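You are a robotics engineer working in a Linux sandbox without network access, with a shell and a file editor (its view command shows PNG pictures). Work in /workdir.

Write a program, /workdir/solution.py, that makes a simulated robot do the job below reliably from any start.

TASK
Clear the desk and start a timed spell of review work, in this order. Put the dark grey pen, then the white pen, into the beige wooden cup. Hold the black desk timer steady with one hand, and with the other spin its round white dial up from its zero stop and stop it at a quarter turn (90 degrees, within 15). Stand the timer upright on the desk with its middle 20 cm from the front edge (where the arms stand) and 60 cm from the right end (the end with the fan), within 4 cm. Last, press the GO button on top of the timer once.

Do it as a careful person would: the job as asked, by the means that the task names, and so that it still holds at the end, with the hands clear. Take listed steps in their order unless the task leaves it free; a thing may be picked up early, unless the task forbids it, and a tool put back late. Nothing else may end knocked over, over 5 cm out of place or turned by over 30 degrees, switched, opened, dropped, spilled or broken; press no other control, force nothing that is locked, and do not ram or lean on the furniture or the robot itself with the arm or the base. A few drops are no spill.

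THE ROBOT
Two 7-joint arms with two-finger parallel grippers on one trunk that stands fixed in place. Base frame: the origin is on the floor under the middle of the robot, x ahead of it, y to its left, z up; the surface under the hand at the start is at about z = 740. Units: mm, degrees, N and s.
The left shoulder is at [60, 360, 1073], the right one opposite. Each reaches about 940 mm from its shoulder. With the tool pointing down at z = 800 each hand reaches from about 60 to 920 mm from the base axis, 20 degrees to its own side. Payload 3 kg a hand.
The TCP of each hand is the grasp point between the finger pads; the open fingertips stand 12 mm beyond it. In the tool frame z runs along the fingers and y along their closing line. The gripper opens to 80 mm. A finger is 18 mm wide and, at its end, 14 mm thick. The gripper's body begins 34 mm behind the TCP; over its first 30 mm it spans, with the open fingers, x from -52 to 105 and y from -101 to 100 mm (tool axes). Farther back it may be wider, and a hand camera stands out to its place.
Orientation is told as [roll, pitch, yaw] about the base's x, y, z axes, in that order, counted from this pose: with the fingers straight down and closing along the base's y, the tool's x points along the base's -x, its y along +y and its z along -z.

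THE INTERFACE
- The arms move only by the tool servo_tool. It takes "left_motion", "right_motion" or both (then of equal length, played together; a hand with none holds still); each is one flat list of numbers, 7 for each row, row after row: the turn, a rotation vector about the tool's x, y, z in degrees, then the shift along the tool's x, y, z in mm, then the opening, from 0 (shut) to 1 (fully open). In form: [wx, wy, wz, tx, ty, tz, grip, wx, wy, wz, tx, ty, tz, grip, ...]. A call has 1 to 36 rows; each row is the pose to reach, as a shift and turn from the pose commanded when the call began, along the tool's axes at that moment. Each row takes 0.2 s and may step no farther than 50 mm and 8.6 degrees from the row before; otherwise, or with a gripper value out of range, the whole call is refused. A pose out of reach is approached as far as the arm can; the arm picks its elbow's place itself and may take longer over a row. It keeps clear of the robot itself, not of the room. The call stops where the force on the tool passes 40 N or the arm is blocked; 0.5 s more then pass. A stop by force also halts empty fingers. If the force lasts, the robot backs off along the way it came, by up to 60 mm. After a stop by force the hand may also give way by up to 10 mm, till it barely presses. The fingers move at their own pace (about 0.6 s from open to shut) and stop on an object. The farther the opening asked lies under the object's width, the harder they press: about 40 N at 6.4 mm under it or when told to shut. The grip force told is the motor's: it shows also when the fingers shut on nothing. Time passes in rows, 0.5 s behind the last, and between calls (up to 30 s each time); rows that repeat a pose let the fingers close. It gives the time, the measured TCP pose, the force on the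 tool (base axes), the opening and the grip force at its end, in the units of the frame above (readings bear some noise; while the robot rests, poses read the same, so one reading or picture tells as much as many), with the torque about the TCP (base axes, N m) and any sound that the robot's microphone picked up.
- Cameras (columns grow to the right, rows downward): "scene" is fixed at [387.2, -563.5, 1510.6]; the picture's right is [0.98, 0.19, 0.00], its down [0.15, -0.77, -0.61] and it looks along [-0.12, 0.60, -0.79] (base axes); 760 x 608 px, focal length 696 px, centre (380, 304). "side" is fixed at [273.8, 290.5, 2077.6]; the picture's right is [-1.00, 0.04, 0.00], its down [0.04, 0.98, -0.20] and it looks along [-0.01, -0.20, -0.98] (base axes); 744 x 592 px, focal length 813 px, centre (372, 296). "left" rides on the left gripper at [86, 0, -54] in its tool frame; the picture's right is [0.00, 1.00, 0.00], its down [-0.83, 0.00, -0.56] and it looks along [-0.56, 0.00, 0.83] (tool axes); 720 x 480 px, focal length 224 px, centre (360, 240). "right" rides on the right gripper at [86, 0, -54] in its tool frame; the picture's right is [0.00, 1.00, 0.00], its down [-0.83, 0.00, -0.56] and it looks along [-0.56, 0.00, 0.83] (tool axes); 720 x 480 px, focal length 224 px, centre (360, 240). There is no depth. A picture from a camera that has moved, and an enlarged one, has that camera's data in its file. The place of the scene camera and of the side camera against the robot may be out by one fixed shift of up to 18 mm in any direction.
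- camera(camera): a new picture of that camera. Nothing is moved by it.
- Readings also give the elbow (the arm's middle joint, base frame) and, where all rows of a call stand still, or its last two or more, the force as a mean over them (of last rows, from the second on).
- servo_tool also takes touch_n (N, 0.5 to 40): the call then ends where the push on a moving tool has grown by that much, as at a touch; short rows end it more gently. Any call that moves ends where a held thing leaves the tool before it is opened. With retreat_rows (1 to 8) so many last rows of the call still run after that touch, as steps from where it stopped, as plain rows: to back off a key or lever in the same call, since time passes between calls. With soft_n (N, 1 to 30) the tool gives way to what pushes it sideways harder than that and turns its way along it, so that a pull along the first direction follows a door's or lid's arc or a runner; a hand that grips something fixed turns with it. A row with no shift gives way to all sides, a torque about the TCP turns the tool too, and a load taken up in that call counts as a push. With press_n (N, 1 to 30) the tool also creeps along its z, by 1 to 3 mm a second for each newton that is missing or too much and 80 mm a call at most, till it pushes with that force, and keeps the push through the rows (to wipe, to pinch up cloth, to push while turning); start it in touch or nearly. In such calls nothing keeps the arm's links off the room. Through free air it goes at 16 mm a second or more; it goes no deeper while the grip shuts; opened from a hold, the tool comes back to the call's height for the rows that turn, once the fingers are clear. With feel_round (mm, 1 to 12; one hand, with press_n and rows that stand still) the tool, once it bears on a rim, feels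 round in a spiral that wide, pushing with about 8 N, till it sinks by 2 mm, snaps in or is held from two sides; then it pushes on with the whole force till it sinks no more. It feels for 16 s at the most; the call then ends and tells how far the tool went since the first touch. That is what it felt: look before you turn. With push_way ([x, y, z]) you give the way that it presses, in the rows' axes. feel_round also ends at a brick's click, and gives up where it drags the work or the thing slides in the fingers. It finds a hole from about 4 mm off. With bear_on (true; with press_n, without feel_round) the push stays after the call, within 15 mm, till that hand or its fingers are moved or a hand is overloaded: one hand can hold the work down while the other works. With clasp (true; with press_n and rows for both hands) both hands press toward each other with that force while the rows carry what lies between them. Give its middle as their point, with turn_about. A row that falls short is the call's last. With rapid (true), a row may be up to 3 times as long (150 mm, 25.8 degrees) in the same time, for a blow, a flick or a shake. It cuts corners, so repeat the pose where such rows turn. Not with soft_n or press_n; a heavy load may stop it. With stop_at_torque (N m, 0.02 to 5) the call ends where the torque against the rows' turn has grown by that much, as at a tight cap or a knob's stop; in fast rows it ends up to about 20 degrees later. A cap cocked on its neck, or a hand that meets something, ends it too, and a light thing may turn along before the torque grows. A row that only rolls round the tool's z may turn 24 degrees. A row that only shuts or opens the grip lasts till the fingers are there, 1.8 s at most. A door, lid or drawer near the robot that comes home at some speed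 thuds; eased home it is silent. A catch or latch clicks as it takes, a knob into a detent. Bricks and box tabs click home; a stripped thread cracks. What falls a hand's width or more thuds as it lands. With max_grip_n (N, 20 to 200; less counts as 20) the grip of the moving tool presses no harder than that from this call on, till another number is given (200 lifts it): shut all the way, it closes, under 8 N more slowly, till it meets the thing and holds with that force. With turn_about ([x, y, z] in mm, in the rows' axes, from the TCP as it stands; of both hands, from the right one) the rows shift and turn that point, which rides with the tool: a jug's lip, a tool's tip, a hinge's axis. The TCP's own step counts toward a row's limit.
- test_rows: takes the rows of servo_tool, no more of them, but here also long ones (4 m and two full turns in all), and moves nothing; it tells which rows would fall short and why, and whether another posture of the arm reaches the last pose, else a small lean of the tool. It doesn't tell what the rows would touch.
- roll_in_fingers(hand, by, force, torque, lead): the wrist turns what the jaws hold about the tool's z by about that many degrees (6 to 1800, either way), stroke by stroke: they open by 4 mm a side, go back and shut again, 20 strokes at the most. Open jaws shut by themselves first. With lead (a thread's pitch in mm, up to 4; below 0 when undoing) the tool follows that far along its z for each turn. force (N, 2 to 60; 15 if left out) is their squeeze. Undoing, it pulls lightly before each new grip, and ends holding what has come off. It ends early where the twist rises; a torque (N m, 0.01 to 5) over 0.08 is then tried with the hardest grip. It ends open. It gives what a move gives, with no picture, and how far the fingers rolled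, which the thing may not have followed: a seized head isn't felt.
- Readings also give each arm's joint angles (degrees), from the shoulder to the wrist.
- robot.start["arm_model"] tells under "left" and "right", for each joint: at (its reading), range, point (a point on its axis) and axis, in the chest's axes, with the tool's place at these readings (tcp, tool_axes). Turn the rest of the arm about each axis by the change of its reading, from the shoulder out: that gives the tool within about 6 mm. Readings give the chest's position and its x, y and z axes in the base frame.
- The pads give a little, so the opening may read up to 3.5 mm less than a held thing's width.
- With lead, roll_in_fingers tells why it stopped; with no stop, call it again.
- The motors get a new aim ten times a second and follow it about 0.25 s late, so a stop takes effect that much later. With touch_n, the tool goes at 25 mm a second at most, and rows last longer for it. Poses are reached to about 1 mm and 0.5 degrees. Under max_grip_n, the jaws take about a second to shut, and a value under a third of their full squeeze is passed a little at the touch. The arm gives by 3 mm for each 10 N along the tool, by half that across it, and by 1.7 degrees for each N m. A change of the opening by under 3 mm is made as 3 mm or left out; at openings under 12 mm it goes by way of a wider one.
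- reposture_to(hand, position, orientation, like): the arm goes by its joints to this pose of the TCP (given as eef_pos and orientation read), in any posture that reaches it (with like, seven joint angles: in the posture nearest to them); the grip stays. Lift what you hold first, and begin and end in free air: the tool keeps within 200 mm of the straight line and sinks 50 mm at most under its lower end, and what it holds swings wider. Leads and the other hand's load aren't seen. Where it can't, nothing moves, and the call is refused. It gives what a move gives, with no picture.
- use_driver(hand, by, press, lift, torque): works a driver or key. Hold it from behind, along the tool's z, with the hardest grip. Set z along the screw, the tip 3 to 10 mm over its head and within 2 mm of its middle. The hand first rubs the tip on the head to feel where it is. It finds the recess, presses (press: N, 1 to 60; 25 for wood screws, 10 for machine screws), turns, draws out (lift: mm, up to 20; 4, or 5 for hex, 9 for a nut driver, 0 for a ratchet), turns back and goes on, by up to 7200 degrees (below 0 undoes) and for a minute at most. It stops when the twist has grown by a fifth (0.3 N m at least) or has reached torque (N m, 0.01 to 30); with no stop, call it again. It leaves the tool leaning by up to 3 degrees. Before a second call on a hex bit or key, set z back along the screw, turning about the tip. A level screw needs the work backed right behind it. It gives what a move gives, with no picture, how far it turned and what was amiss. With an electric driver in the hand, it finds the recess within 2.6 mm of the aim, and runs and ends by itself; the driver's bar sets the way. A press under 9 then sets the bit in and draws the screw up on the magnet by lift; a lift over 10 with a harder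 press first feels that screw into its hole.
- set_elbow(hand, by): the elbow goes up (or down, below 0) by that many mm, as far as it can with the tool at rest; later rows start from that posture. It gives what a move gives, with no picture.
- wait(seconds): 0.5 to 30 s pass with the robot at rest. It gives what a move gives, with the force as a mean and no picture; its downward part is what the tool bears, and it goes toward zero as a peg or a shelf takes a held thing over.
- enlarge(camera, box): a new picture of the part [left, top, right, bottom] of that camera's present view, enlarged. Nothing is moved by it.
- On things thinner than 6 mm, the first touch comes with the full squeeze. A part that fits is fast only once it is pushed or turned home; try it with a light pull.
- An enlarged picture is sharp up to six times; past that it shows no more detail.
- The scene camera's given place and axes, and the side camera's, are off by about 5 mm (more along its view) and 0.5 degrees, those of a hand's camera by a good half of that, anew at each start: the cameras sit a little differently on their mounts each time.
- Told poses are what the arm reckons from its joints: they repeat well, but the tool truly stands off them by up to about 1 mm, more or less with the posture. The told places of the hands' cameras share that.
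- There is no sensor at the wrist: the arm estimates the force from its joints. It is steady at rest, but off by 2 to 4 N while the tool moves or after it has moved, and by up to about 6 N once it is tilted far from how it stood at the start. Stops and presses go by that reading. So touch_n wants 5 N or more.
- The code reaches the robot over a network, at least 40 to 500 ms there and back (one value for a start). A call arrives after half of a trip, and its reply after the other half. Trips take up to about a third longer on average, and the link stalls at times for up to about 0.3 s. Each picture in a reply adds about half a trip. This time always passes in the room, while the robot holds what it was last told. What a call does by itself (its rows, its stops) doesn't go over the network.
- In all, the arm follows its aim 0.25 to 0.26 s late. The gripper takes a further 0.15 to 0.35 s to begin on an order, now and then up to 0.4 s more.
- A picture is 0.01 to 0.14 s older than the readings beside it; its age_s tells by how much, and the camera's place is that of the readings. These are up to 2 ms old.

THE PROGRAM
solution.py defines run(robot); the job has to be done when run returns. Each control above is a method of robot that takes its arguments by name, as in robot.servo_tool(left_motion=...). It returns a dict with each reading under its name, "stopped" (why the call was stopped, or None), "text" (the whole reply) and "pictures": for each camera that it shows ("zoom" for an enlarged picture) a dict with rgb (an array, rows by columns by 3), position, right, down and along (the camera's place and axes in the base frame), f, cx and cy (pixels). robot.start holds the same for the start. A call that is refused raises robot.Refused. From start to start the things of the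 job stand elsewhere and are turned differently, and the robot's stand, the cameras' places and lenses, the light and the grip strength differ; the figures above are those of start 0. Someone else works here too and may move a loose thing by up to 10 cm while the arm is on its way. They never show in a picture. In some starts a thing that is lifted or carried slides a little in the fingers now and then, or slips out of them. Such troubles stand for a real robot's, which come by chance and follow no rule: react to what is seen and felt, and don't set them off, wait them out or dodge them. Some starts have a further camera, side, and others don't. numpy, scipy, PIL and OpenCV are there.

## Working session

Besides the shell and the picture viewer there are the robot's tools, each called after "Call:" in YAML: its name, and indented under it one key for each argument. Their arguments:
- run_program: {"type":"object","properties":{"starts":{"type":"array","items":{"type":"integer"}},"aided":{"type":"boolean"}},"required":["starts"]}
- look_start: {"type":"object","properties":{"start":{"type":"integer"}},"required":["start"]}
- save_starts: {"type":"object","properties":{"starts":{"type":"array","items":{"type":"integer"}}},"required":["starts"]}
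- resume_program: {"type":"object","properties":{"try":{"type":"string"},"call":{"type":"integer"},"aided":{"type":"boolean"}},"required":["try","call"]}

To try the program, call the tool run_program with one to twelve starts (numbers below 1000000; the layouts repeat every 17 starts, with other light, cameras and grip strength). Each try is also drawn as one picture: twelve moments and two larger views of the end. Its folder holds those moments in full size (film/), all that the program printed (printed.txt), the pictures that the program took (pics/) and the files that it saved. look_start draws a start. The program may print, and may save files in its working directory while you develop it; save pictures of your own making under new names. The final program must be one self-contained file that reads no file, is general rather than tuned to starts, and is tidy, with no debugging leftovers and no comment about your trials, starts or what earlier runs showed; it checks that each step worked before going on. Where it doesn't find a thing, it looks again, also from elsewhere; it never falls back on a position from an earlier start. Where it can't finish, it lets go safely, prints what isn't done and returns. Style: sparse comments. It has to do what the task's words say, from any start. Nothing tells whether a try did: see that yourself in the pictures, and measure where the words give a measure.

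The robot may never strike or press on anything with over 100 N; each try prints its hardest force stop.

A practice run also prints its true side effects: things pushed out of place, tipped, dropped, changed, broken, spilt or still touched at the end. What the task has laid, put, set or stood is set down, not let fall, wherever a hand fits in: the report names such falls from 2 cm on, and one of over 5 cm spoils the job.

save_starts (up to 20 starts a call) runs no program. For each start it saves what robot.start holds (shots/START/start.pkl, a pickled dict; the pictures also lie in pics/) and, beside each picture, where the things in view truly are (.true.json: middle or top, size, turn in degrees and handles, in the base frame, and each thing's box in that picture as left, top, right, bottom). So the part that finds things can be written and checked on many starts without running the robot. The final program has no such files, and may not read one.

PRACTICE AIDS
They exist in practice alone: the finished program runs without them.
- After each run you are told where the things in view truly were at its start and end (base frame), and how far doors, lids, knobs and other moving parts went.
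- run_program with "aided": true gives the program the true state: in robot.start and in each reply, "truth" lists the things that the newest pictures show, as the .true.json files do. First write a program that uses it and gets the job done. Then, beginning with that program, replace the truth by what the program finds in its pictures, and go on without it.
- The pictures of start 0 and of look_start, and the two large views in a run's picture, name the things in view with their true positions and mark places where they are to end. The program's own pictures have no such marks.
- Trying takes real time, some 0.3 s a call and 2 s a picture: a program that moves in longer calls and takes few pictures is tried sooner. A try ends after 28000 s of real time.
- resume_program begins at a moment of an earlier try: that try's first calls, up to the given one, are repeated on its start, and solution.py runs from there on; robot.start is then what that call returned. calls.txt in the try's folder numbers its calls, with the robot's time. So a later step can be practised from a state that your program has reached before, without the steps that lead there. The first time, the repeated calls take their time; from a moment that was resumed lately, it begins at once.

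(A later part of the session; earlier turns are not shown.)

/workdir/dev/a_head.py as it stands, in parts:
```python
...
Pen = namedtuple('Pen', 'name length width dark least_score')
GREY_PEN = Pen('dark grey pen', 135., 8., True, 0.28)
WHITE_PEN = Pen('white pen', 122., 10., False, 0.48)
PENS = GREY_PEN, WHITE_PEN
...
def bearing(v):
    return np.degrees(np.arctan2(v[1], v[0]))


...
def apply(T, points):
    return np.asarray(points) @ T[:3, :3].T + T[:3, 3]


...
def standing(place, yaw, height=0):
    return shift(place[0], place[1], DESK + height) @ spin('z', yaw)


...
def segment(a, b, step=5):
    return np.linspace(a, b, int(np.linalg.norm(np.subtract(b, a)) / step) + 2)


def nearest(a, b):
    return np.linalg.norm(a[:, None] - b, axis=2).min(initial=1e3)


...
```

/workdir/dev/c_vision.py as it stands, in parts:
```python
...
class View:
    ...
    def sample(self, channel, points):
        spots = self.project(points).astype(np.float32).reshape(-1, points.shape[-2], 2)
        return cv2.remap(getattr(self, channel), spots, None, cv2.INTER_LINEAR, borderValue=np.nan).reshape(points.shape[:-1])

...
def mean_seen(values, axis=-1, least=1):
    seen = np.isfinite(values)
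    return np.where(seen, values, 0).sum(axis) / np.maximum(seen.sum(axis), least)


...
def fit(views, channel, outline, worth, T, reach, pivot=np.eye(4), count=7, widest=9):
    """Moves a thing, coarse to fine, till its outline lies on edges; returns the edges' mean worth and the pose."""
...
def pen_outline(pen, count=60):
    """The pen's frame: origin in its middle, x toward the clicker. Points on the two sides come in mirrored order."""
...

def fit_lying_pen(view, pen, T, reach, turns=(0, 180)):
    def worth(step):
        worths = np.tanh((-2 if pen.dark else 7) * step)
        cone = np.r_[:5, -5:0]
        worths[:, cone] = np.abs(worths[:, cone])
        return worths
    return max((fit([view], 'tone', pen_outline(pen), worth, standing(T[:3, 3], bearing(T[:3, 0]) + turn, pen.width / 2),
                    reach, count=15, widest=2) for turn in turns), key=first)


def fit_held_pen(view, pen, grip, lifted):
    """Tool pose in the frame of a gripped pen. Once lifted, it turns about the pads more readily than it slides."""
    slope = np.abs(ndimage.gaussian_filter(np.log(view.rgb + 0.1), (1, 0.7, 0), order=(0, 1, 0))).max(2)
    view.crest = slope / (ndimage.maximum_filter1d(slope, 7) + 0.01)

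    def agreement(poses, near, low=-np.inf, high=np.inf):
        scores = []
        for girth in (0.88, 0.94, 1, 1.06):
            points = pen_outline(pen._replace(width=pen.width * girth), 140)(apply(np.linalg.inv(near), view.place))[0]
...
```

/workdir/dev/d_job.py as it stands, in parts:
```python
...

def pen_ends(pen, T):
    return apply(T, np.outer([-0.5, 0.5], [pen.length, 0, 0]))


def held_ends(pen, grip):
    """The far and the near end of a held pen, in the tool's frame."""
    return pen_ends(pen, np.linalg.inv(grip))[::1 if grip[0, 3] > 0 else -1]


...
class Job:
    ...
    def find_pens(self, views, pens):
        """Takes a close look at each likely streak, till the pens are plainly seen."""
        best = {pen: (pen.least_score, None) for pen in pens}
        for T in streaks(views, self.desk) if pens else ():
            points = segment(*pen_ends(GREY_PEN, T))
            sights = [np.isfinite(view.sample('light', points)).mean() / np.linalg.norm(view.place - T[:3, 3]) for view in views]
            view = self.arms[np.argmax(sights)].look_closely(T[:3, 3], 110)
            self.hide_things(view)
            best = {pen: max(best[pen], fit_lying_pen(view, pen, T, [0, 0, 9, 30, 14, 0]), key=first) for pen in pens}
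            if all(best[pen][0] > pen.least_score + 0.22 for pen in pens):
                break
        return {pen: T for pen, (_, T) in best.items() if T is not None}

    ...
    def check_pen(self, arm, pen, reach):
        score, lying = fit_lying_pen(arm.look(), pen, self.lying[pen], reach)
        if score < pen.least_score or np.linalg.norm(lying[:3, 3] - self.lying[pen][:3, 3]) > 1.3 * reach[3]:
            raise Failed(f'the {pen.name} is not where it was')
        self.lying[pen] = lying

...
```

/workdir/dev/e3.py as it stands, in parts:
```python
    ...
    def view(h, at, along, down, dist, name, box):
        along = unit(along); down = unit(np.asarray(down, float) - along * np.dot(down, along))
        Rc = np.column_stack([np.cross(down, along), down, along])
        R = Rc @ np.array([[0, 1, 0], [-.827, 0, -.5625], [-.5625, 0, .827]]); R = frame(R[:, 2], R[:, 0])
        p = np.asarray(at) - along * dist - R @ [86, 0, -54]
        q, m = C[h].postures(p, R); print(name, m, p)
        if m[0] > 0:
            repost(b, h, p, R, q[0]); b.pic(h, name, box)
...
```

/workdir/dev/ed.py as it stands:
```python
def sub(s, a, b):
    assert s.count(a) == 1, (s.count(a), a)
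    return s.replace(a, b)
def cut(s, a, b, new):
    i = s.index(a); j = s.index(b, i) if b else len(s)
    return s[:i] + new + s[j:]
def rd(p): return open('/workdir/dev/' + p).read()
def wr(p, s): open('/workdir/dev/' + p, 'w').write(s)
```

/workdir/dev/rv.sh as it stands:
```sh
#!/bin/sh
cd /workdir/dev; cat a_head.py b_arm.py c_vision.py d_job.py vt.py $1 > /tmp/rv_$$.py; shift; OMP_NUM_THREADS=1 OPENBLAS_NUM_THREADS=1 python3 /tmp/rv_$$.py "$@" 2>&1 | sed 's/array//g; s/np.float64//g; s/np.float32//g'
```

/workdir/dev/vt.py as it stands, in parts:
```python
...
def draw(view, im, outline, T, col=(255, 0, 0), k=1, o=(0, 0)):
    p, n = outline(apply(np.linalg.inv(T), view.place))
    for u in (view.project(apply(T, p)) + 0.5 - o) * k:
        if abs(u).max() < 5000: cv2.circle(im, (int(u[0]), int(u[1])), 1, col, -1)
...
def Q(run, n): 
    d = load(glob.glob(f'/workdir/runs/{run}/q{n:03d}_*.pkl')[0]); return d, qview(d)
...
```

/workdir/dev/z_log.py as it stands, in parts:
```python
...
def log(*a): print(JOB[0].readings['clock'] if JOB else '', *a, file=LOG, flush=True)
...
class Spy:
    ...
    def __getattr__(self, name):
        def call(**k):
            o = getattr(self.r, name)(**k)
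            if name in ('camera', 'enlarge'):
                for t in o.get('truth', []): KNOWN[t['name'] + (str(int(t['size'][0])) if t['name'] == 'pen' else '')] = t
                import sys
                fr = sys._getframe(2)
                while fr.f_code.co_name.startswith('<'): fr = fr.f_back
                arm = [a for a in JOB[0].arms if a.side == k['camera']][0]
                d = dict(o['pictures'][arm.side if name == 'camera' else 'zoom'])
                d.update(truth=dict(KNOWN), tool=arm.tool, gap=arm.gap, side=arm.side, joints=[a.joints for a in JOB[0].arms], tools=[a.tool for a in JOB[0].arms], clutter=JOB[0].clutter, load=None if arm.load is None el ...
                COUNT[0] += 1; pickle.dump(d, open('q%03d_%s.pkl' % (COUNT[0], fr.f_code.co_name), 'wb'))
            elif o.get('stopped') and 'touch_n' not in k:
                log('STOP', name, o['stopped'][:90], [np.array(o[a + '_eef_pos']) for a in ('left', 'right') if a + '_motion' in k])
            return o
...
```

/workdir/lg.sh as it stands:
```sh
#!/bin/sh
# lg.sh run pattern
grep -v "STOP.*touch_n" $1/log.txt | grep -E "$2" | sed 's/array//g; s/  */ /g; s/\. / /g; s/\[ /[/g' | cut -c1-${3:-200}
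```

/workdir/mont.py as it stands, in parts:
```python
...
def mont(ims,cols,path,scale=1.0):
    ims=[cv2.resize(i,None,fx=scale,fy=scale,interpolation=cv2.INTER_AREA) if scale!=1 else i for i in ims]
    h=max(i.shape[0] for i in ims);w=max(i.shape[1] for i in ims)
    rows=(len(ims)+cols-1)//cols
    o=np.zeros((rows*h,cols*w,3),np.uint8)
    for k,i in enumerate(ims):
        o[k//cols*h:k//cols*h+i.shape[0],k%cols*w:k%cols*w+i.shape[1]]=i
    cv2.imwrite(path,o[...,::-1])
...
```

```bash
cd /workdir; cat > sumlog.py <<'EOF'
import sys,re,glob,numpy as np
S={}
for run in sys.argv[1:]:
    L=open(run+'/log.txt').read().replace('array','').splitlines()
    for k,l in enumerate(L):
        w=l.split()
        if len(w)<2: continue
        if w[1] in('TROUBLE','STOP') or w[1]=='>' and w[2] in('reposture','free_pen','move_timer_from'):
            if w[1]=='TROUBLE': print(run[5:],'   ',re.sub(' +',' ',L[k-1])[:110])
            print(run[5:],re.sub(' +',' ',l)[:150]); continue
        if w[1][0]=='q' and re.match(r'-?\d\.\d\d$',w[3]): S.setdefault(w[2],[]).append((float(w[3]),run[5:],w[1]))
        if w[1][0]=='q' and w[2]=='fit_lying_pen': S.setdefault('pen'+w[3],[]).append((float(w[4]),run[5:],w[1]))
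        if w[1][0]=='q' and w[2]=='dial_angle' and len(w)>4 and w[3]!='None': S.setdefault('dialerr',[]).append((-abs(round((float(w[3])-float(w[4])+180)%360-180,1)),run[5:],w[1]))
for k,v in S.items():
    v.sort()
    if k.startswith('pen'): print(k,[a for a,_,_ in v if 0.2<a<0.7])
    else: print(k,len(v),'med',v[len(v)//2][0],'low',' '.join('%s(%s %s)'%(a,b[9:],c) for a,b,c in v[:3]))
EOF
python3 sumlog.py runs/015_*; grep -h -i "force" runs/015_start4/printed.txt runs/015_start4/calls.txt | head; sh lg.sh runs/015_start4 "." 130 | sed -n 8,32p
```

```text
015_start1     79.7 q19 fit_lying_pen 122.0 0.12 [500.1 -60.4] -22 
015_start1 79.7 TROUBLE take_pen the white pen is not where it was [([ 340.6, 719.9, 1142. ]), ([466.2, -54.4, 779.8])] [79.9, 27.4] [([-37., -19., -14., 128., -
015_start1 156.0 > reposture left 
015_start5     144.5 q31 fit_timer 0.05 [22. 0.6] [ 0. 0. -0. 15.1 32.1 -0.3]
015_start5 144.5 TROUBLE take_timer the timer is not where it was [([533.3, 56.8, 841.5]), ([ 341.5, -720.4, 1138.2])] [75.9, 79.5] [([ 19., 32., 16., 107., -13.
015_start6 21.5 STOP servo_tool stopped in row 5 (left hand): the held thing left the tool; the commanded pose is now the [([444.1, 181. , 827.8])]
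015_start6     21.5 STOP servo_tool stopped in row 5 (left hand): the held thing left the tool; the commanded pose is now the
015_start6 23.2 TROUBLE take_pen it slipped out of the fingers [([444.1, 181. , 827.8]), ([ 340.6, -720.1, 1139.5])] [0.0, 79.9] [([ 27., 20., -1., 130., -1., 60
015_start6     24.7 > lay_pen_down left
015_start6 24.7 TROUBLE lay_pen_down the pen is no longer in the fingers [([444.3, 180.8, 828. ]), ([ 340.3, -720. , 1139.6])] [0.0, 79.9] [([ 27., 20., -1., 129
find_timer 35 med 0.7 low 0.59(6 q51) 0.62(6 q57) 0.63(4 q2)
find_cup 35 med 0.55 low 0.51(3 q33) 0.51(3 q54) 0.51(4 q46)
pen135.0 [0.21, 0.26, 0.27, 0.29, 0.31, 0.31, 0.33, 0.37, 0.4, 0.44, 0.53, 0.58, 0.59, 0.59, 0.63, 0.64, 0.65, 0.69]
pen122.0 [0.25, 0.28, 0.29, 0.29, 0.31, 0.36, 0.38, 0.38, 0.39, 0.41, 0.41, 0.41, 0.52, 0.52, 0.52, 0.53, 0.53, 0.57]
fit_held_pen 45 med 0.54 low 0.38(4 q22) 0.4(6 q16) 0.43(5 q22)
fit_cup 48 med 0.41 low 0.3(1 q12) 0.3(2 q15) 0.3(3 q18)
fit_pen_in_cup 12 med 0.51 low 0.32(6 q20) 0.33(6 q34) 0.35(4 q14)
fit_timer 44 med 0.73 low 0.05(5 q31) 0.5(6 q39) 0.51(2 q70)
fit_held_timer 46 med 0.77 low 0.63(2 q36) 0.63(4 q36) 0.66(2 q46)
fit_dial 18 med 0.74 low 0.5(3 q44) 0.57(3 q41) 0.57(4 q42)
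dialerr 18 med -1.7 low -4.5(4 q39) -3.3(5 q44) -2.2(1 q51)
4.3 q3 fit_lying_pen 122.0 0.38 [407.9 391.8] -84 [-483.2 77.5 0 -51.7]
4.3 q4 fit_lying_pen 135.0 0.31 [625.1 -561.8] 174 [-329 920.8 0 77.6]
4.3 q4 fit_lying_pen 122.0 0.52 [627.2 -571.8] -6 [291.5 -446.8 0 26 ]
4.3 q5 fit_lying_pen 135.0 0.17 [384.8 -102.3] -32 
4.3 q5 fit_lying_pen 122.0 0.90 [383.3 -95.7] 148 [1.3 -0.7 0 0.3]
4.3 q5 find_clutter 259
4.3 > take_pen dark grey pen left (24, 30) 
15.8 q6 fit_lying_pen 135.0 0.59 [401.9 391.3] 96 [1.2 -1 0 0.3]
17.6 q7 fit_lying_pen 135.0 0.58 [402.1 391.9] 96 [1.7 -1.3 0 0.2]
24.1 q8 fit_held_pen 0.56 [-0 0.4 -0 ] [1.6 1.5 0.9]
26.4 > insert_pen left
26.4 q9 fit_held_pen 0.66 [-0 -0.1 -0 ] [1.4 1.1 1.1]
34.4 q10 fit_held_pen 0.54 [0 1.2 0 ] [0.7 2 1.9]
38.3 q11 fit_cup 0.62 [5.1 0.5] [2 -0.6]
41.5 q12 fit_cup 0.53 [5.3 0.4] [2.1 -0.7]
44.7 q13 fit_cup 0.34 [5 0.2] [1.9 -0.9]
49.5 > look_into_cup dark grey pen
60.1 q14 fit_cup 0.41 [3.3 0.2] [0.2 -0.9]
60.1 q14 fit_pen_in_cup 0.35 [[0.0, 0.0, 6.0], [-21.0, -30.0, 136.0]]
60.1 > put_in_cup white pen
65.8 q16 find_timer 0.65 [537.3 -24.3 740 ] -107 up 1.0 [0 0 0.5 1.1 -2.5 -0.3]
65.8 q16 find_cup 0.52 [464.7 -346.7] [-3.3 -0.7]
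65.8 q17 fit_lying_pen 122.0 0.53 [634.5 -572.5] 174 [-298 447.2 0 26.1]
65.8 q18 fit_lying_pen 122.0 0.90 [383.5 -95.8] 148 [1 -0.7 0 0.1]
65.8 q18 find_clutter 255
```

```bash
cd /workdir; ls runs/015_start4 | grep -v pkl; sed -n '14,24p' runs/015_start4/calls.txt | cut -c1-200; cat > pens.py <<'EOF'
import sys,re,numpy as np
S={}
for run in sys.argv[1:]:
    hover=False
    for l in open(run+'/log.txt'):
        if '> take_pen' in l: hover=True
        if 'find_timer' in l: hover=False
        if 'fit_lying_pen' in l:
            w=l.split(); b=re.findall(r'\[([^\]]*)\]',l)
            if len(b)>1:
                e=np.array(b[1].split(),float); S.setdefault((w[3],'hover' if hover else 'survey',bool(np.hypot(e[0],e[1])<10)),[]).append(float(w[4]))
for k in sorted(S): print(k,sorted(S[k])[:8] if k[2] else sorted(S[k])[-8:])
EOF
python3 pens.py runs/014* runs/015*
```

```text
calls.txt
film
film.png
log.txt
pics
printed.txt
solution.py
14 21.9 s servo_tool
15 22.7 s servo_tool
16 24.1 s servo_tool
17 24.2 s camera
18 26.4 s servo_tool
19 26.5 s camera
20 34.4 s servo_tool
21 34.5 s camera
22 38.3 s servo_tool
23 38.4 s camera
24 41.5 s servo_tool
('122.0', 'hover', True) [0.77, 0.78, 0.82, 0.84, 0.86, 0.87, 0.87, 0.88]
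('122.0', 'survey', False) [0.41, 0.41, 0.52, 0.52, 0.52, 0.53, 0.53, 0.57]
('122.0', 'survey', True) [0.76, 0.8, 0.86, 0.88, 0.88, 0.9, 0.9, 0.9]
('135.0', 'hover', True) [0.58, 0.59, 0.59, 0.63, 0.65, 0.69, 0.75, 0.77]
('135.0', 'survey', False) [0.26, 0.27, 0.29, 0.31, 0.31, 0.33, 0.37, 0.4]
('135.0', 'survey', True) [0.44, 0.53, 0.64, 0.7, 0.73, 0.74, 0.78, 0.8]
```

View /workdir/runs/015_start4/film.png

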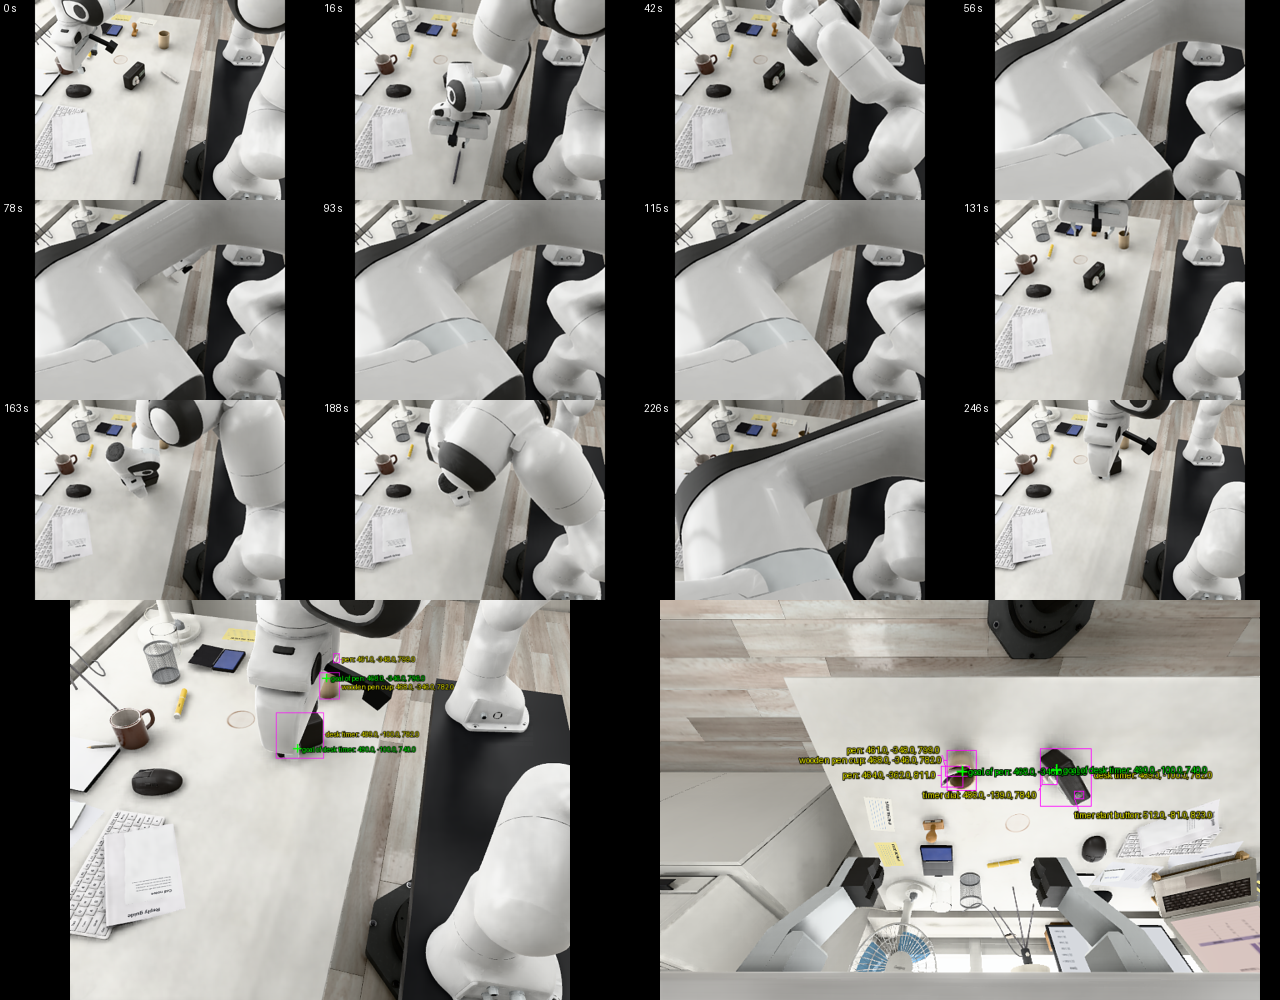

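```bash
cd /workdir/dev; cat > v22.py <<'EOF'
import re
ims=[]
for run in sorted(glob.glob('/workdir/runs/01[45]*')):
    hover=False
    for l in open(run+'/log.txt'):
        if '> take_pen' in l: hover=True
        if 'find_timer' in l: hover=False
        if 'fit_lying_pen 135' in l and not hover:
            w=l.split(); s=float(w[4])
            if 0.3<s<0.66:
                b=re.findall(r'\[([^\]]*)\] (-?\d+)',l)[0]; T=standing(np.array(b[0].split(),float),int(b[1]),4)
                d,v=Q(run[14:],int(w[1][1:])); im=d['rgb'].copy(); draw(v,im,pen_outline(GREY_PEN,15),T)
                L=v.sample('light',segment(*pen_ends(GREY_PEN,T))[3:-1]); cv2.putText(im,'%.2f %.2f'%(s,np.nanmedian(L)),(10,50),0,1.6,(0,0,255),3); ims.append(im)
mont(ims[:9],3,'/workdir/v/a.png',0.55)
EOF
sh rv.sh v22.py
```

```text
(no output)
```

View /workdir/v/a.png

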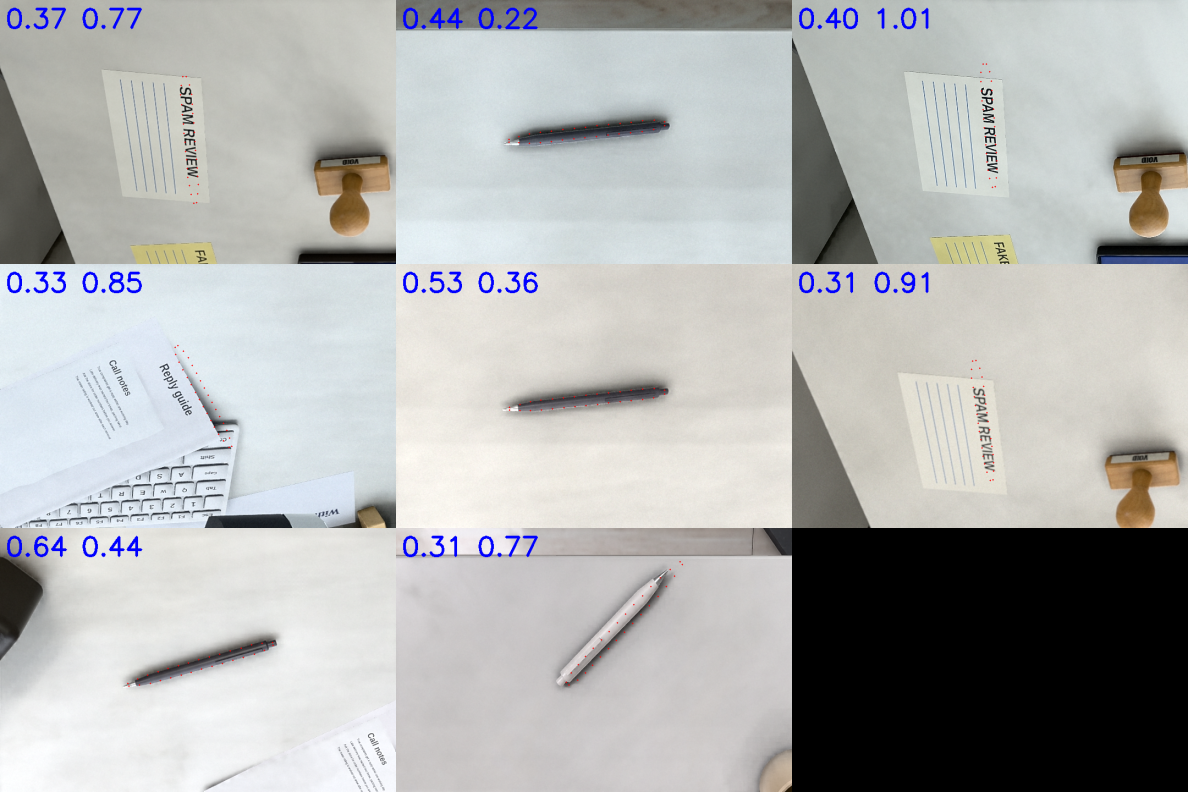

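```bash
cd /workdir/dev; python3 - <<'EOF'
from ed import *
s=rd('a_head.py'); s=sub(s,"True, 0.28)","True, 0.33)"); s=sub(s,"False, 0.48)","False, 0.6)")
s=sub(s,"def nearest(a, b):",'''def pen_ends(pen, T):
    return apply(T, np.outer([-0.5, 0.5], [pen.length, 0, 0]))


def nearest(a, b):'''); wr('a_head.py',s)
s=rd('c_vision.py')
s=cut(s,"def fit_lying_pen(","def fit_held_pen(",'''def fit_lying_pen(view, pen, T, reach):
    def worth(step):
        worths = np.tanh((-2 if pen.dark else 7) * step)
        cone = np.r_[:5, -5:0]
        worths[:, cone] = np.abs(worths[:, cone])
        return worths
    score, T = max((fit([view], 'tone', pen_outline(pen), worth, standing(T[:3, 3], bearing(T[:3, 0]) + turn, pen.width / 2),
                        reach, count=15, widest=2) for turn in (0, 180)), key=first)
    too_pale = pen.dark and mean_seen(view.sample('light', segment(*pen_ends(pen, T)))) > 0.68
    return 0 if too_pale else score, T


''')
wr('c_vision.py',s)
s=rd('d_job.py')
s=cut(s,"def pen_ends(","def held_ends(","")
s=sub(s,"pen.least_score + 0.22","pen.least_score + 0.12"); s=sub(s,"if score < pen.least_score or","if score < 0.8 * pen.least_score or")
wr('d_job.py',s)
s=rd('z_log.py')
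s=sub(s,"elif o.get('stopped') and 'touch_n' not in k:","elif o.get('stopped') and ('touch_n' not in k or 'touch' not in o['stopped']):")
s=sub(s,"o['stopped'][:90], [","o['stopped'][:70], k.get('touch_n'), [")
wr('z_log.py',s)
EOF
sh build.sh a_head.py b_arm.py c_vision.py d_job.py z_log.py; python3 -c "import ast;ast.parse(open('/workdir/solution.py').read())"
```

```text
(no output)
```

Call:
run_program:
  starts: [7,8,9,10,11,25]
  aided: true

```text
start 7: the program ran to its end; ended at 234 s after 130 calls; force stops 0; side effects: none; picture: runs/016_start7/film.png
truly, at the start (base frame, mm): pen middle [428.0, 318.0, 744.0], turned 88.0 degrees; wooden pen cup middle [538.0, -280.0, 782.0], turned -3.0 degrees; pen middle [383.0, -307.0, 745.0], turned -94.0 degrees; desk timer middle [515.0, -76.0, 782.0], turned -20.0 degrees; timer dial middle [479.0, -93.0, 784.0], turned to 0.0 degrees (shut 0.0, open 300.0); desk front strip top [420.0, 250.0, 740.0], turned -90.0 degrees; timer start button middle [543.0, -86.0, 823.0], slid to -0.0 (shut 0.0, open 2.0); rubber stamp middle [670.0, -380.0, 779.0], turned -85.0 degrees; index card middle [640.0, -540.0, 740.0], turned -6.0 degrees
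truly, at the end (base frame, mm): pen middle [534.0, -297.0, 811.0], turned 58.0 degrees; wooden pen cup middle [538.0, -280.0, 782.0], turned -3.0 degrees; pen middle [528.0, -290.0, 805.0], turned 57.0 degrees; desk timer middle [493.0, -51.0, 782.0], turned 40.0 degrees; timer dial middle [489.0, -90.0, 784.0], turned to 92.7 degrees (shut 0.0, open 300.0); desk front strip top [420.0, 250.0, 740.0], turned -90.0 degrees; timer start button middle [515.0, -31.0, 823.0], slid to -0.0 (shut 0.0, open 2.0)
truly, parts that move: timer dial turns from 0 (shut) to 300 (open) degrees: 0 at the start, 0 to 92.7 on the way, 92.7 at the end; timer start button slides from 0 (shut) to 2 (open) mm: -0 at the start, -0 to 1.3 on the way, -0 at the end; down arrow key slides from 0 (shut) to 1 (open) mm: -0 at the start, -0 to -0 on the way, -0 at the end; right arrow key slides from 0 (shut) to 1 (open) mm: -0 at the start, -0 to -0 on the way, -0 at the end; up arrow key slides from 0 (shut) to 1 (open) mm: -0 at the start, -0 to -0 on the way, -0 at the end; right shift key slides from 0 (shut) to 1 (open) mm: -0 at the start, -0 to -0 on the way, -0 at the end; quote key slides from 0 (shut) to 1 (open) mm: -0 at the start, -0 to -0 on the way, -0 at the end; enter key slides from 0 (shut) to 1 (open) mm: -0 at the start, -0 to -0 on the way, -0 at the end
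Done.

start 8: the program ran to its end; ended at 346 s after 158 calls; force stops 0; side effects: none; picture: runs/016_start8/film.png
truly, at the start (base frame, mm): pen middle [418.0, 339.0, 744.0], turned -170.0 degrees; wooden pen cup middle [429.0, -288.0, 782.0], turned -165.0 degrees; pen middle [349.0, 25.0, 745.0], turned 100.0 degrees; desk timer middle [375.0, -127.0, 782.0], turned 80.0 degrees; timer dial middle [398.0, -159.0, 784.0], turned to 0.0 degrees (shut 0.0, open 300.0); desk front strip top [370.0, 250.0, 740.0], turned -90.0 degrees; timer start button middle [380.0, -97.0, 823.0], slid to -0.0 (shut 0.0, open 2.0); rubber stamp middle [620.0, -380.0, 779.0], turned -85.0 degrees; index card middle [590.0, -540.0, 740.0], turned -6.0 degrees
truly, at the end (base frame, mm): pen middle [417.0, -301.0, 812.0], turned 47.0 degrees; wooden pen cup middle [429.0, -288.0, 782.0], turned -165.0 degrees; pen middle [423.0, -287.0, 799.0], turned -150.0 degrees; desk timer middle [441.0, -46.0, 782.0], turned 39.0 degrees; timer dial middle [438.0, -86.0, 784.0], turned to 89.6 degrees (shut 0.0, open 300.0); desk front strip top [370.0, 250.0, 740.0], turned -90.0 degrees; timer start button middle [465.0, -27.0, 823.0], slid to -0.0 (shut 0.0, open 2.0); rubber stamp middle [620.0, -380.0, 779.0], turned -85.0 degrees
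truly, parts that move: timer dial turns from 0 (shut) to 300 (open) degrees: 0 at the start, 0 to 89.6 on the way, 89.6 at the end; timer start button slides from 0 (shut) to 2 (open) mm: -0 at the start, -0 to 1.2 on the way, -0 at the end; down arrow key slides from 0 (shut) to 1 (open) mm: -0 at the start, -0 to -0 on the way, -0 at the end; right arrow key slides from 0 (shut) to 1 (open) mm: -0 at the start, -0 to -0 on the way, -0 at the end; up arrow key slides from 0 (shut) to 1 (open) mm: -0 at the start, -0 to -0 on the way, -0 at the end; letter z key slides from 0 (shut) to 1 (open) mm: -0 at the start, -0 to -0 on the way, -0 at the end; right shift key slides from 0 (shut) to 1 (open) mm: -0 at the start, -0 to -0 on the way, -0 at the end; letter f key slides from 0 (shut) to 1 (open) mm: -0 at the start, -0 to -0 on the way, -0 at the end
Setback: the timer is not where it was.
Done.

start 9: the program ran to its end; ended at 313 s after 152 calls; force stops 0; side effects: none; picture: runs/016_start9/film.png
truly, at the start (base frame, mm): pen middle [408.0, 218.0, 744.0], turned 13.0 degrees; wooden pen cup middle [363.0, -58.0, 782.0], turned 114.0 degrees; pen middle [342.0, -226.0, 745.0], turned -121.0 degrees; desk timer middle [438.0, 319.0, 782.0], turned -129.0 degrees; timer dial middle [434.0, 358.0, 784.0], turned to 0.0 degrees (shut 0.0, open 300.0); desk front strip top [420.0, 250.0, 740.0], turned -90.0 degrees; timer start button middle [419.0, 296.0, 823.0], slid to -0.0 (shut 0.0, open 2.0)
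truly, at the end (base frame, mm): pen middle [356.0, -43.0, 811.0], turned -64.0 degrees; wooden pen cup middle [363.0, -58.0, 782.0], turned 114.0 degrees; pen middle [350.0, -51.0, 805.0], turned -65.0 degrees; desk timer middle [491.0, -54.0, 782.0], turned 20.0 degrees; timer dial middle [474.0, -90.0, 784.0], turned to 89.3 degrees (shut 0.0, open 300.0); desk front strip top [420.0, 250.0, 740.0], turned -90.0 degrees; timer start button middle [519.0, -44.0, 823.0], slid to -0.0 (shut 0.0, open 2.0); rubber stamp middle [670.0, -380.0, 779.0], turned -85.0 degrees
truly, parts that move: timer dial turns from 0 (shut) to 300 (open) degrees: 0 at the start, 0 to 89.3 on the way, 89.3 at the end; timer start button slides from 0 (shut) to 2 (open) mm: -0 at the start, -0 to 1.3 on the way, -0 at the end; mouse back button slides from 0 (shut) to 1 (open) mm: -0 at the start, -0 to -0 on the way, -0 at the end; right arrow key slides from 0 (shut) to 1 (open) mm: -0 at the start, -0 to -0 on the way, -0 at the end; mouse forward button slides from 0 (shut) to 1 (open) mm: -0 at the start, -0 to -0 on the way, -0 at the end; right shift key slides from 0 (shut) to 1 (open) mm: -0 at the start, -0 to -0 on the way, -0 at the end; up arrow key slides from 0 (shut) to 1 (open) mm: -0 at the start, -0 to -0 on the way, -0 at the end; left mouse button slides from 0 (shut) to 1 (open) mm: -0 at the start, -0 to -0 on the way, -0 at the end
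Setback: it slipped out of the fingers.
Done.

start 10: the program ran to its end; ended at 236 s after 127 calls; force stops 0; side effects: none; picture: runs/016_start10/film.png
truly, at the start (base frame, mm): pen middle [399.0, 495.0, 744.0], turned 14.0 degrees; wooden pen cup middle [348.0, -134.0, 782.0], turned 43.0 degrees; pen middle [424.0, -272.0, 745.0], turned 116.0 degrees; desk timer middle [544.0, 12.0, 782.0], turned -173.0 degrees; timer dial middle [568.0, 43.0, 784.0], turned to 0.0 degrees (shut 0.0, open 300.0); desk front strip top [420.0, 250.0, 740.0], turned -90.0 degrees; timer start button middle [514.0, 8.0, 823.0], slid to -0.0 (shut 0.0, open 2.0); rubber stamp middle [670.0, -380.0, 779.0], turned -85.0 degrees; down arrow key middle [722.0, 281.0, 746.0], slid to -0.0 (shut 0.0, open 1.0); right arrow key middle [724.0, 260.0, 746.0], slid to -0.0 (shut 0.0, open 1.0); note sheet middle [702.0, 369.0, 749.0], its own corners [[685.0, 261.0, 743.0], [803.0, 326.0, 752.0], [719.0, 477.0, 752.0], [602.0, 411.0, 741.0]], 100% lying open; booklet middle [693.0, 382.0, 747.0], its own corners [[689.0, 256.0, 743.0], [696.0, 260.0, 745.0], [584.0, 438.0, 740.0], [578.0, 434.0, 740.0]], 52% lying open; up arrow key middle [741.0, 283.0, 747.0], slid to -0.0 (shut 0.0, open 1.0); right shift key middle [743.0, 261.0, 747.0], slid to -0.0 (shut 0.0, open 1.0); mouse back button middle [766.0, 179.0, 767.0], slid to -0.0 (shut 0.0, open 1.0); enter key middle [762.0, 268.0, 748.0], slid to -0.0 (shut 0.0, open 1.0)
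truly, at the end (base frame, mm): pen middle [339.0, -130.0, 804.0], turned 140.0 degrees; wooden pen cup middle [348.0, -134.0, 782.0], turned 43.0 degrees; pen middle [343.0, -119.0, 805.0], turned -22.0 degrees; desk timer middle [490.0, -49.0, 782.0], turned 0.0 degrees; timer dial middle [462.0, -77.0, 784.0], turned to 88.3 degrees (shut 0.0, open 300.0); desk front strip top [420.0, 250.0, 740.0], turned -90.0 degrees; timer start button middle [520.0, -49.0, 823.0], slid to -0.0 (shut 0.0, open 2.0)
truly, parts that move: timer dial turns from 0 (shut) to 300 (open) degrees: 0 at the start, 0 to 88.4 on the way, 88.3 at the end; timer start button slides from 0 (shut) to 2 (open) mm: -0 at the start, -0 to 1.4 on the way, -0 at the end; down arrow key slides from 0 (shut) to 1 (open) mm: -0 at the start, -0 to -0 on the way, -0 at the end; right arrow key slides from 0 (shut) to 1 (open) mm: -0 at the start, -0 to -0 on the way, -0 at the end; up arrow key slides from 0 (shut) to 1 (open) mm: -0 at the start, -0 to -0 on the way, -0 at the end; right shift key slides from 0 (shut) to 1 (open) mm: -0 at the start, -0 to -0 on the way, -0 at the end; mouse back button slides from 0 (shut) to 1 (open) mm: -0 at the start, -0 to -0 on the way, -0 at the end; enter key slides from 0 (shut) to 1 (open) mm: -0 at the start, -0 to -0 on the way, -0 at the end
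Done.

start 11: the program ran to its end; ended at 294 s after 161 calls; force stops 0; side effects: none; picture: runs/016_start11/film.png
truly, at the start (base frame, mm): pen middle [401.0, 333.0, 744.0], turned -133.0 degrees; wooden pen cup middle [357.0, -344.0, 782.0], turned -119.0 degrees; pen middle [325.0, -96.0, 745.0], turned -78.0 degrees; desk timer middle [423.0, 127.0, 782.0], turned 64.0 degrees; timer dial middle [436.0, 89.0, 784.0], turned to 0.0 degrees (shut 0.0, open 300.0); desk front strip top [370.0, 250.0, 740.0], turned -90.0 degrees; timer start button middle [436.0, 154.0, 823.0], slid to -0.0 (shut 0.0, open 2.0); note sheet middle [652.0, 369.0, 749.0], its own corners [[635.0, 261.0, 743.0], [753.0, 326.0, 752.0], [669.0, 477.0, 752.0], [552.0, 411.0, 741.0]], 100% lying open; booklet middle [643.0, 382.0, 747.0], its own corners [[639.0, 256.0, 743.0], [646.0, 260.0, 745.0], [534.0, 438.0, 740.0], [528.0, 434.0, 740.0]], 52% lying open; down arrow key middle [672.0, 281.0, 746.0], slid to -0.0 (shut 0.0, open 1.0); right arrow key middle [674.0, 260.0, 746.0], slid to -0.0 (shut 0.0, open 1.0); up arrow key middle [691.0, 283.0, 747.0], slid to -0.0 (shut 0.0, open 1.0); right shift key middle [693.0, 261.0, 747.0], slid to -0.0 (shut 0.0, open 1.0); quote key middle [709.0, 294.0, 748.0], slid to -0.0 (shut 0.0, open 1.0); enter key middle [712.0, 268.0, 748.0], slid to -0.0 (shut 0.0, open 1.0); left bracket key middle [728.0, 300.0, 749.0], slid to -0.0 (shut 0.0, open 1.0)
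truly, at the end (base frame, mm): pen middle [348.0, -360.0, 812.0], turned 53.0 degrees; wooden pen cup middle [357.0, -344.0, 782.0], turned -119.0 degrees; pen middle [351.0, -345.0, 799.0], turned -145.0 degrees; desk timer middle [441.0, -49.0, 782.0], turned 39.0 degrees; timer dial middle [437.0, -89.0, 784.0], turned to 88.4 degrees (shut 0.0, open 300.0); desk front strip top [370.0, 250.0, 740.0], turned -90.0 degrees; timer start button middle [464.0, -30.0, 823.0], slid to -0.0 (shut 0.0, open 2.0)
truly, parts that move: timer dial turns from 0 (shut) to 300 (open) degrees: 0 at the start, 0 to 88.4 on the way, 88.4 at the end; timer start button slides from 0 (shut) to 2 (open) mm: -0 at the start, -0 to 1.3 on the way, -0 at the end; down arrow key slides from 0 (shut) to 1 (open) mm: -0 at the start, -0 to -0 on the way, -0 at the end; right arrow key slides from 0 (shut) to 1 (open) mm: -0 at the start, -0 to -0 on the way, -0 at the end; up arrow key slides from 0 (shut) to 1 (open) mm: -0 at the start, -0 to -0 on the way, -0 at the end; right shift key slides from 0 (shut) to 1 (open) mm: -0 at the start, -0 to -0 on the way, -0 at the end; quote key slides from 0 (shut) to 1 (open) mm: -0 at the start, -0 to -0 on the way, -0 at the end; enter key slides from 0 (shut) to 1 (open) mm: -0 at the start, -0 to -0 on the way, -0 at the end
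Setback: the white pen is not where it was.
Setback: it slipped out of the fingers.
Done.

start 25: the program ran to its end; ended at 252 s after 128 calls; force stops 0; side effects: none; picture: runs/016_start25/film.png
truly, at the start (base frame, mm): pen middle [418.0, 339.0, 744.0], turned -170.0 degrees; wooden pen cup middle [429.0, -288.0, 782.0], turned -165.0 degrees; pen middle [349.0, 25.0, 745.0], turned 100.0 degrees; desk timer middle [375.0, -127.0, 782.0], turned 80.0 degrees; timer dial middle [398.0, -159.0, 784.0], turned to 0.0 degrees (shut 0.0, open 300.0); desk front strip top [370.0, 250.0, 740.0], turned -90.0 degrees; timer start button middle [380.0, -97.0, 823.0], slid to -0.0 (shut 0.0, open 2.0); left mouse button middle [755.0, 160.0, 771.0], slid to -0.0 (shut 0.0, open 1.0); rubber stamp middle [620.0, -380.0, 779.0], turned -85.0 degrees; computer mouse middle [725.0, 156.0, 758.0], turned -77.0 degrees; right arrow key middle [674.0, 260.0, 746.0], slid to -0.0 (shut 0.0, open 1.0); right mouse button middle [760.0, 139.0, 763.0], slid to -0.0 (shut 0.0, open 1.0); right shift key middle [693.0, 262.0, 747.0], slid to -0.0 (shut 0.0, open 1.0); down arrow key middle [672.0, 281.0, 746.0], slid to -0.0 (shut 0.0, open 1.0); up arrow key middle [691.0, 283.0, 747.0], slid to -0.0 (shut 0.0, open 1.0); enter key middle [712.0, 268.0, 748.0], slid to -0.0 (shut 0.0, open 1.0)
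truly, at the end (base frame, mm): pen middle [421.0, -297.0, 807.0], turned 35.0 degrees; wooden pen cup middle [429.0, -288.0, 782.0], turned -165.0 degrees; pen middle [421.0, -286.0, 800.0], turned -146.0 degrees; desk timer middle [444.0, -47.0, 782.0], turned 40.0 degrees; timer dial middle [441.0, -86.0, 784.0], turned to 90.2 degrees (shut 0.0, open 300.0); desk front strip top [370.0, 250.0, 740.0], turned -90.0 degrees; timer start button middle [467.0, -27.0, 823.0], slid to -0.0 (shut 0.0, open 2.0); rubber stamp middle [620.0, -380.0, 779.0], turned -85.0 degrees
truly, parts that move: timer dial turns from 0 (shut) to 300 (open) degrees: 0 at the start, 0 to 90.2 on the way, 90.2 at the end; timer start button slides from 0 (shut) to 2 (open) mm: -0 at the start, -0 to 1 on the way, -0 at the end; left mouse button slides from 0 (shut) to 1 (open) mm: -0 at the start, -0 to -0 on the way, -0 at the end; right arrow key slides from 0 (shut) to 1 (open) mm: -0 at the start, -0 to -0 on the way, -0 at the end; right mouse button slides from 0 (shut) to 1 (open) mm: -0 at the start, -0 to -0 on the way, -0 at the end; right shift key slides from 0 (shut) to 1 (open) mm: -0 at the start, -0 to -0 on the way, -0 at the end; down arrow key slides from 0 (shut) to 1 (open) mm: -0 at the start, -0 to -0 on the way, -0 at the end; up arrow key slides from 0 (shut) to 1 (open) mm: -0 at the start, -0 to -0 on the way, -0 at the end
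Done.
```

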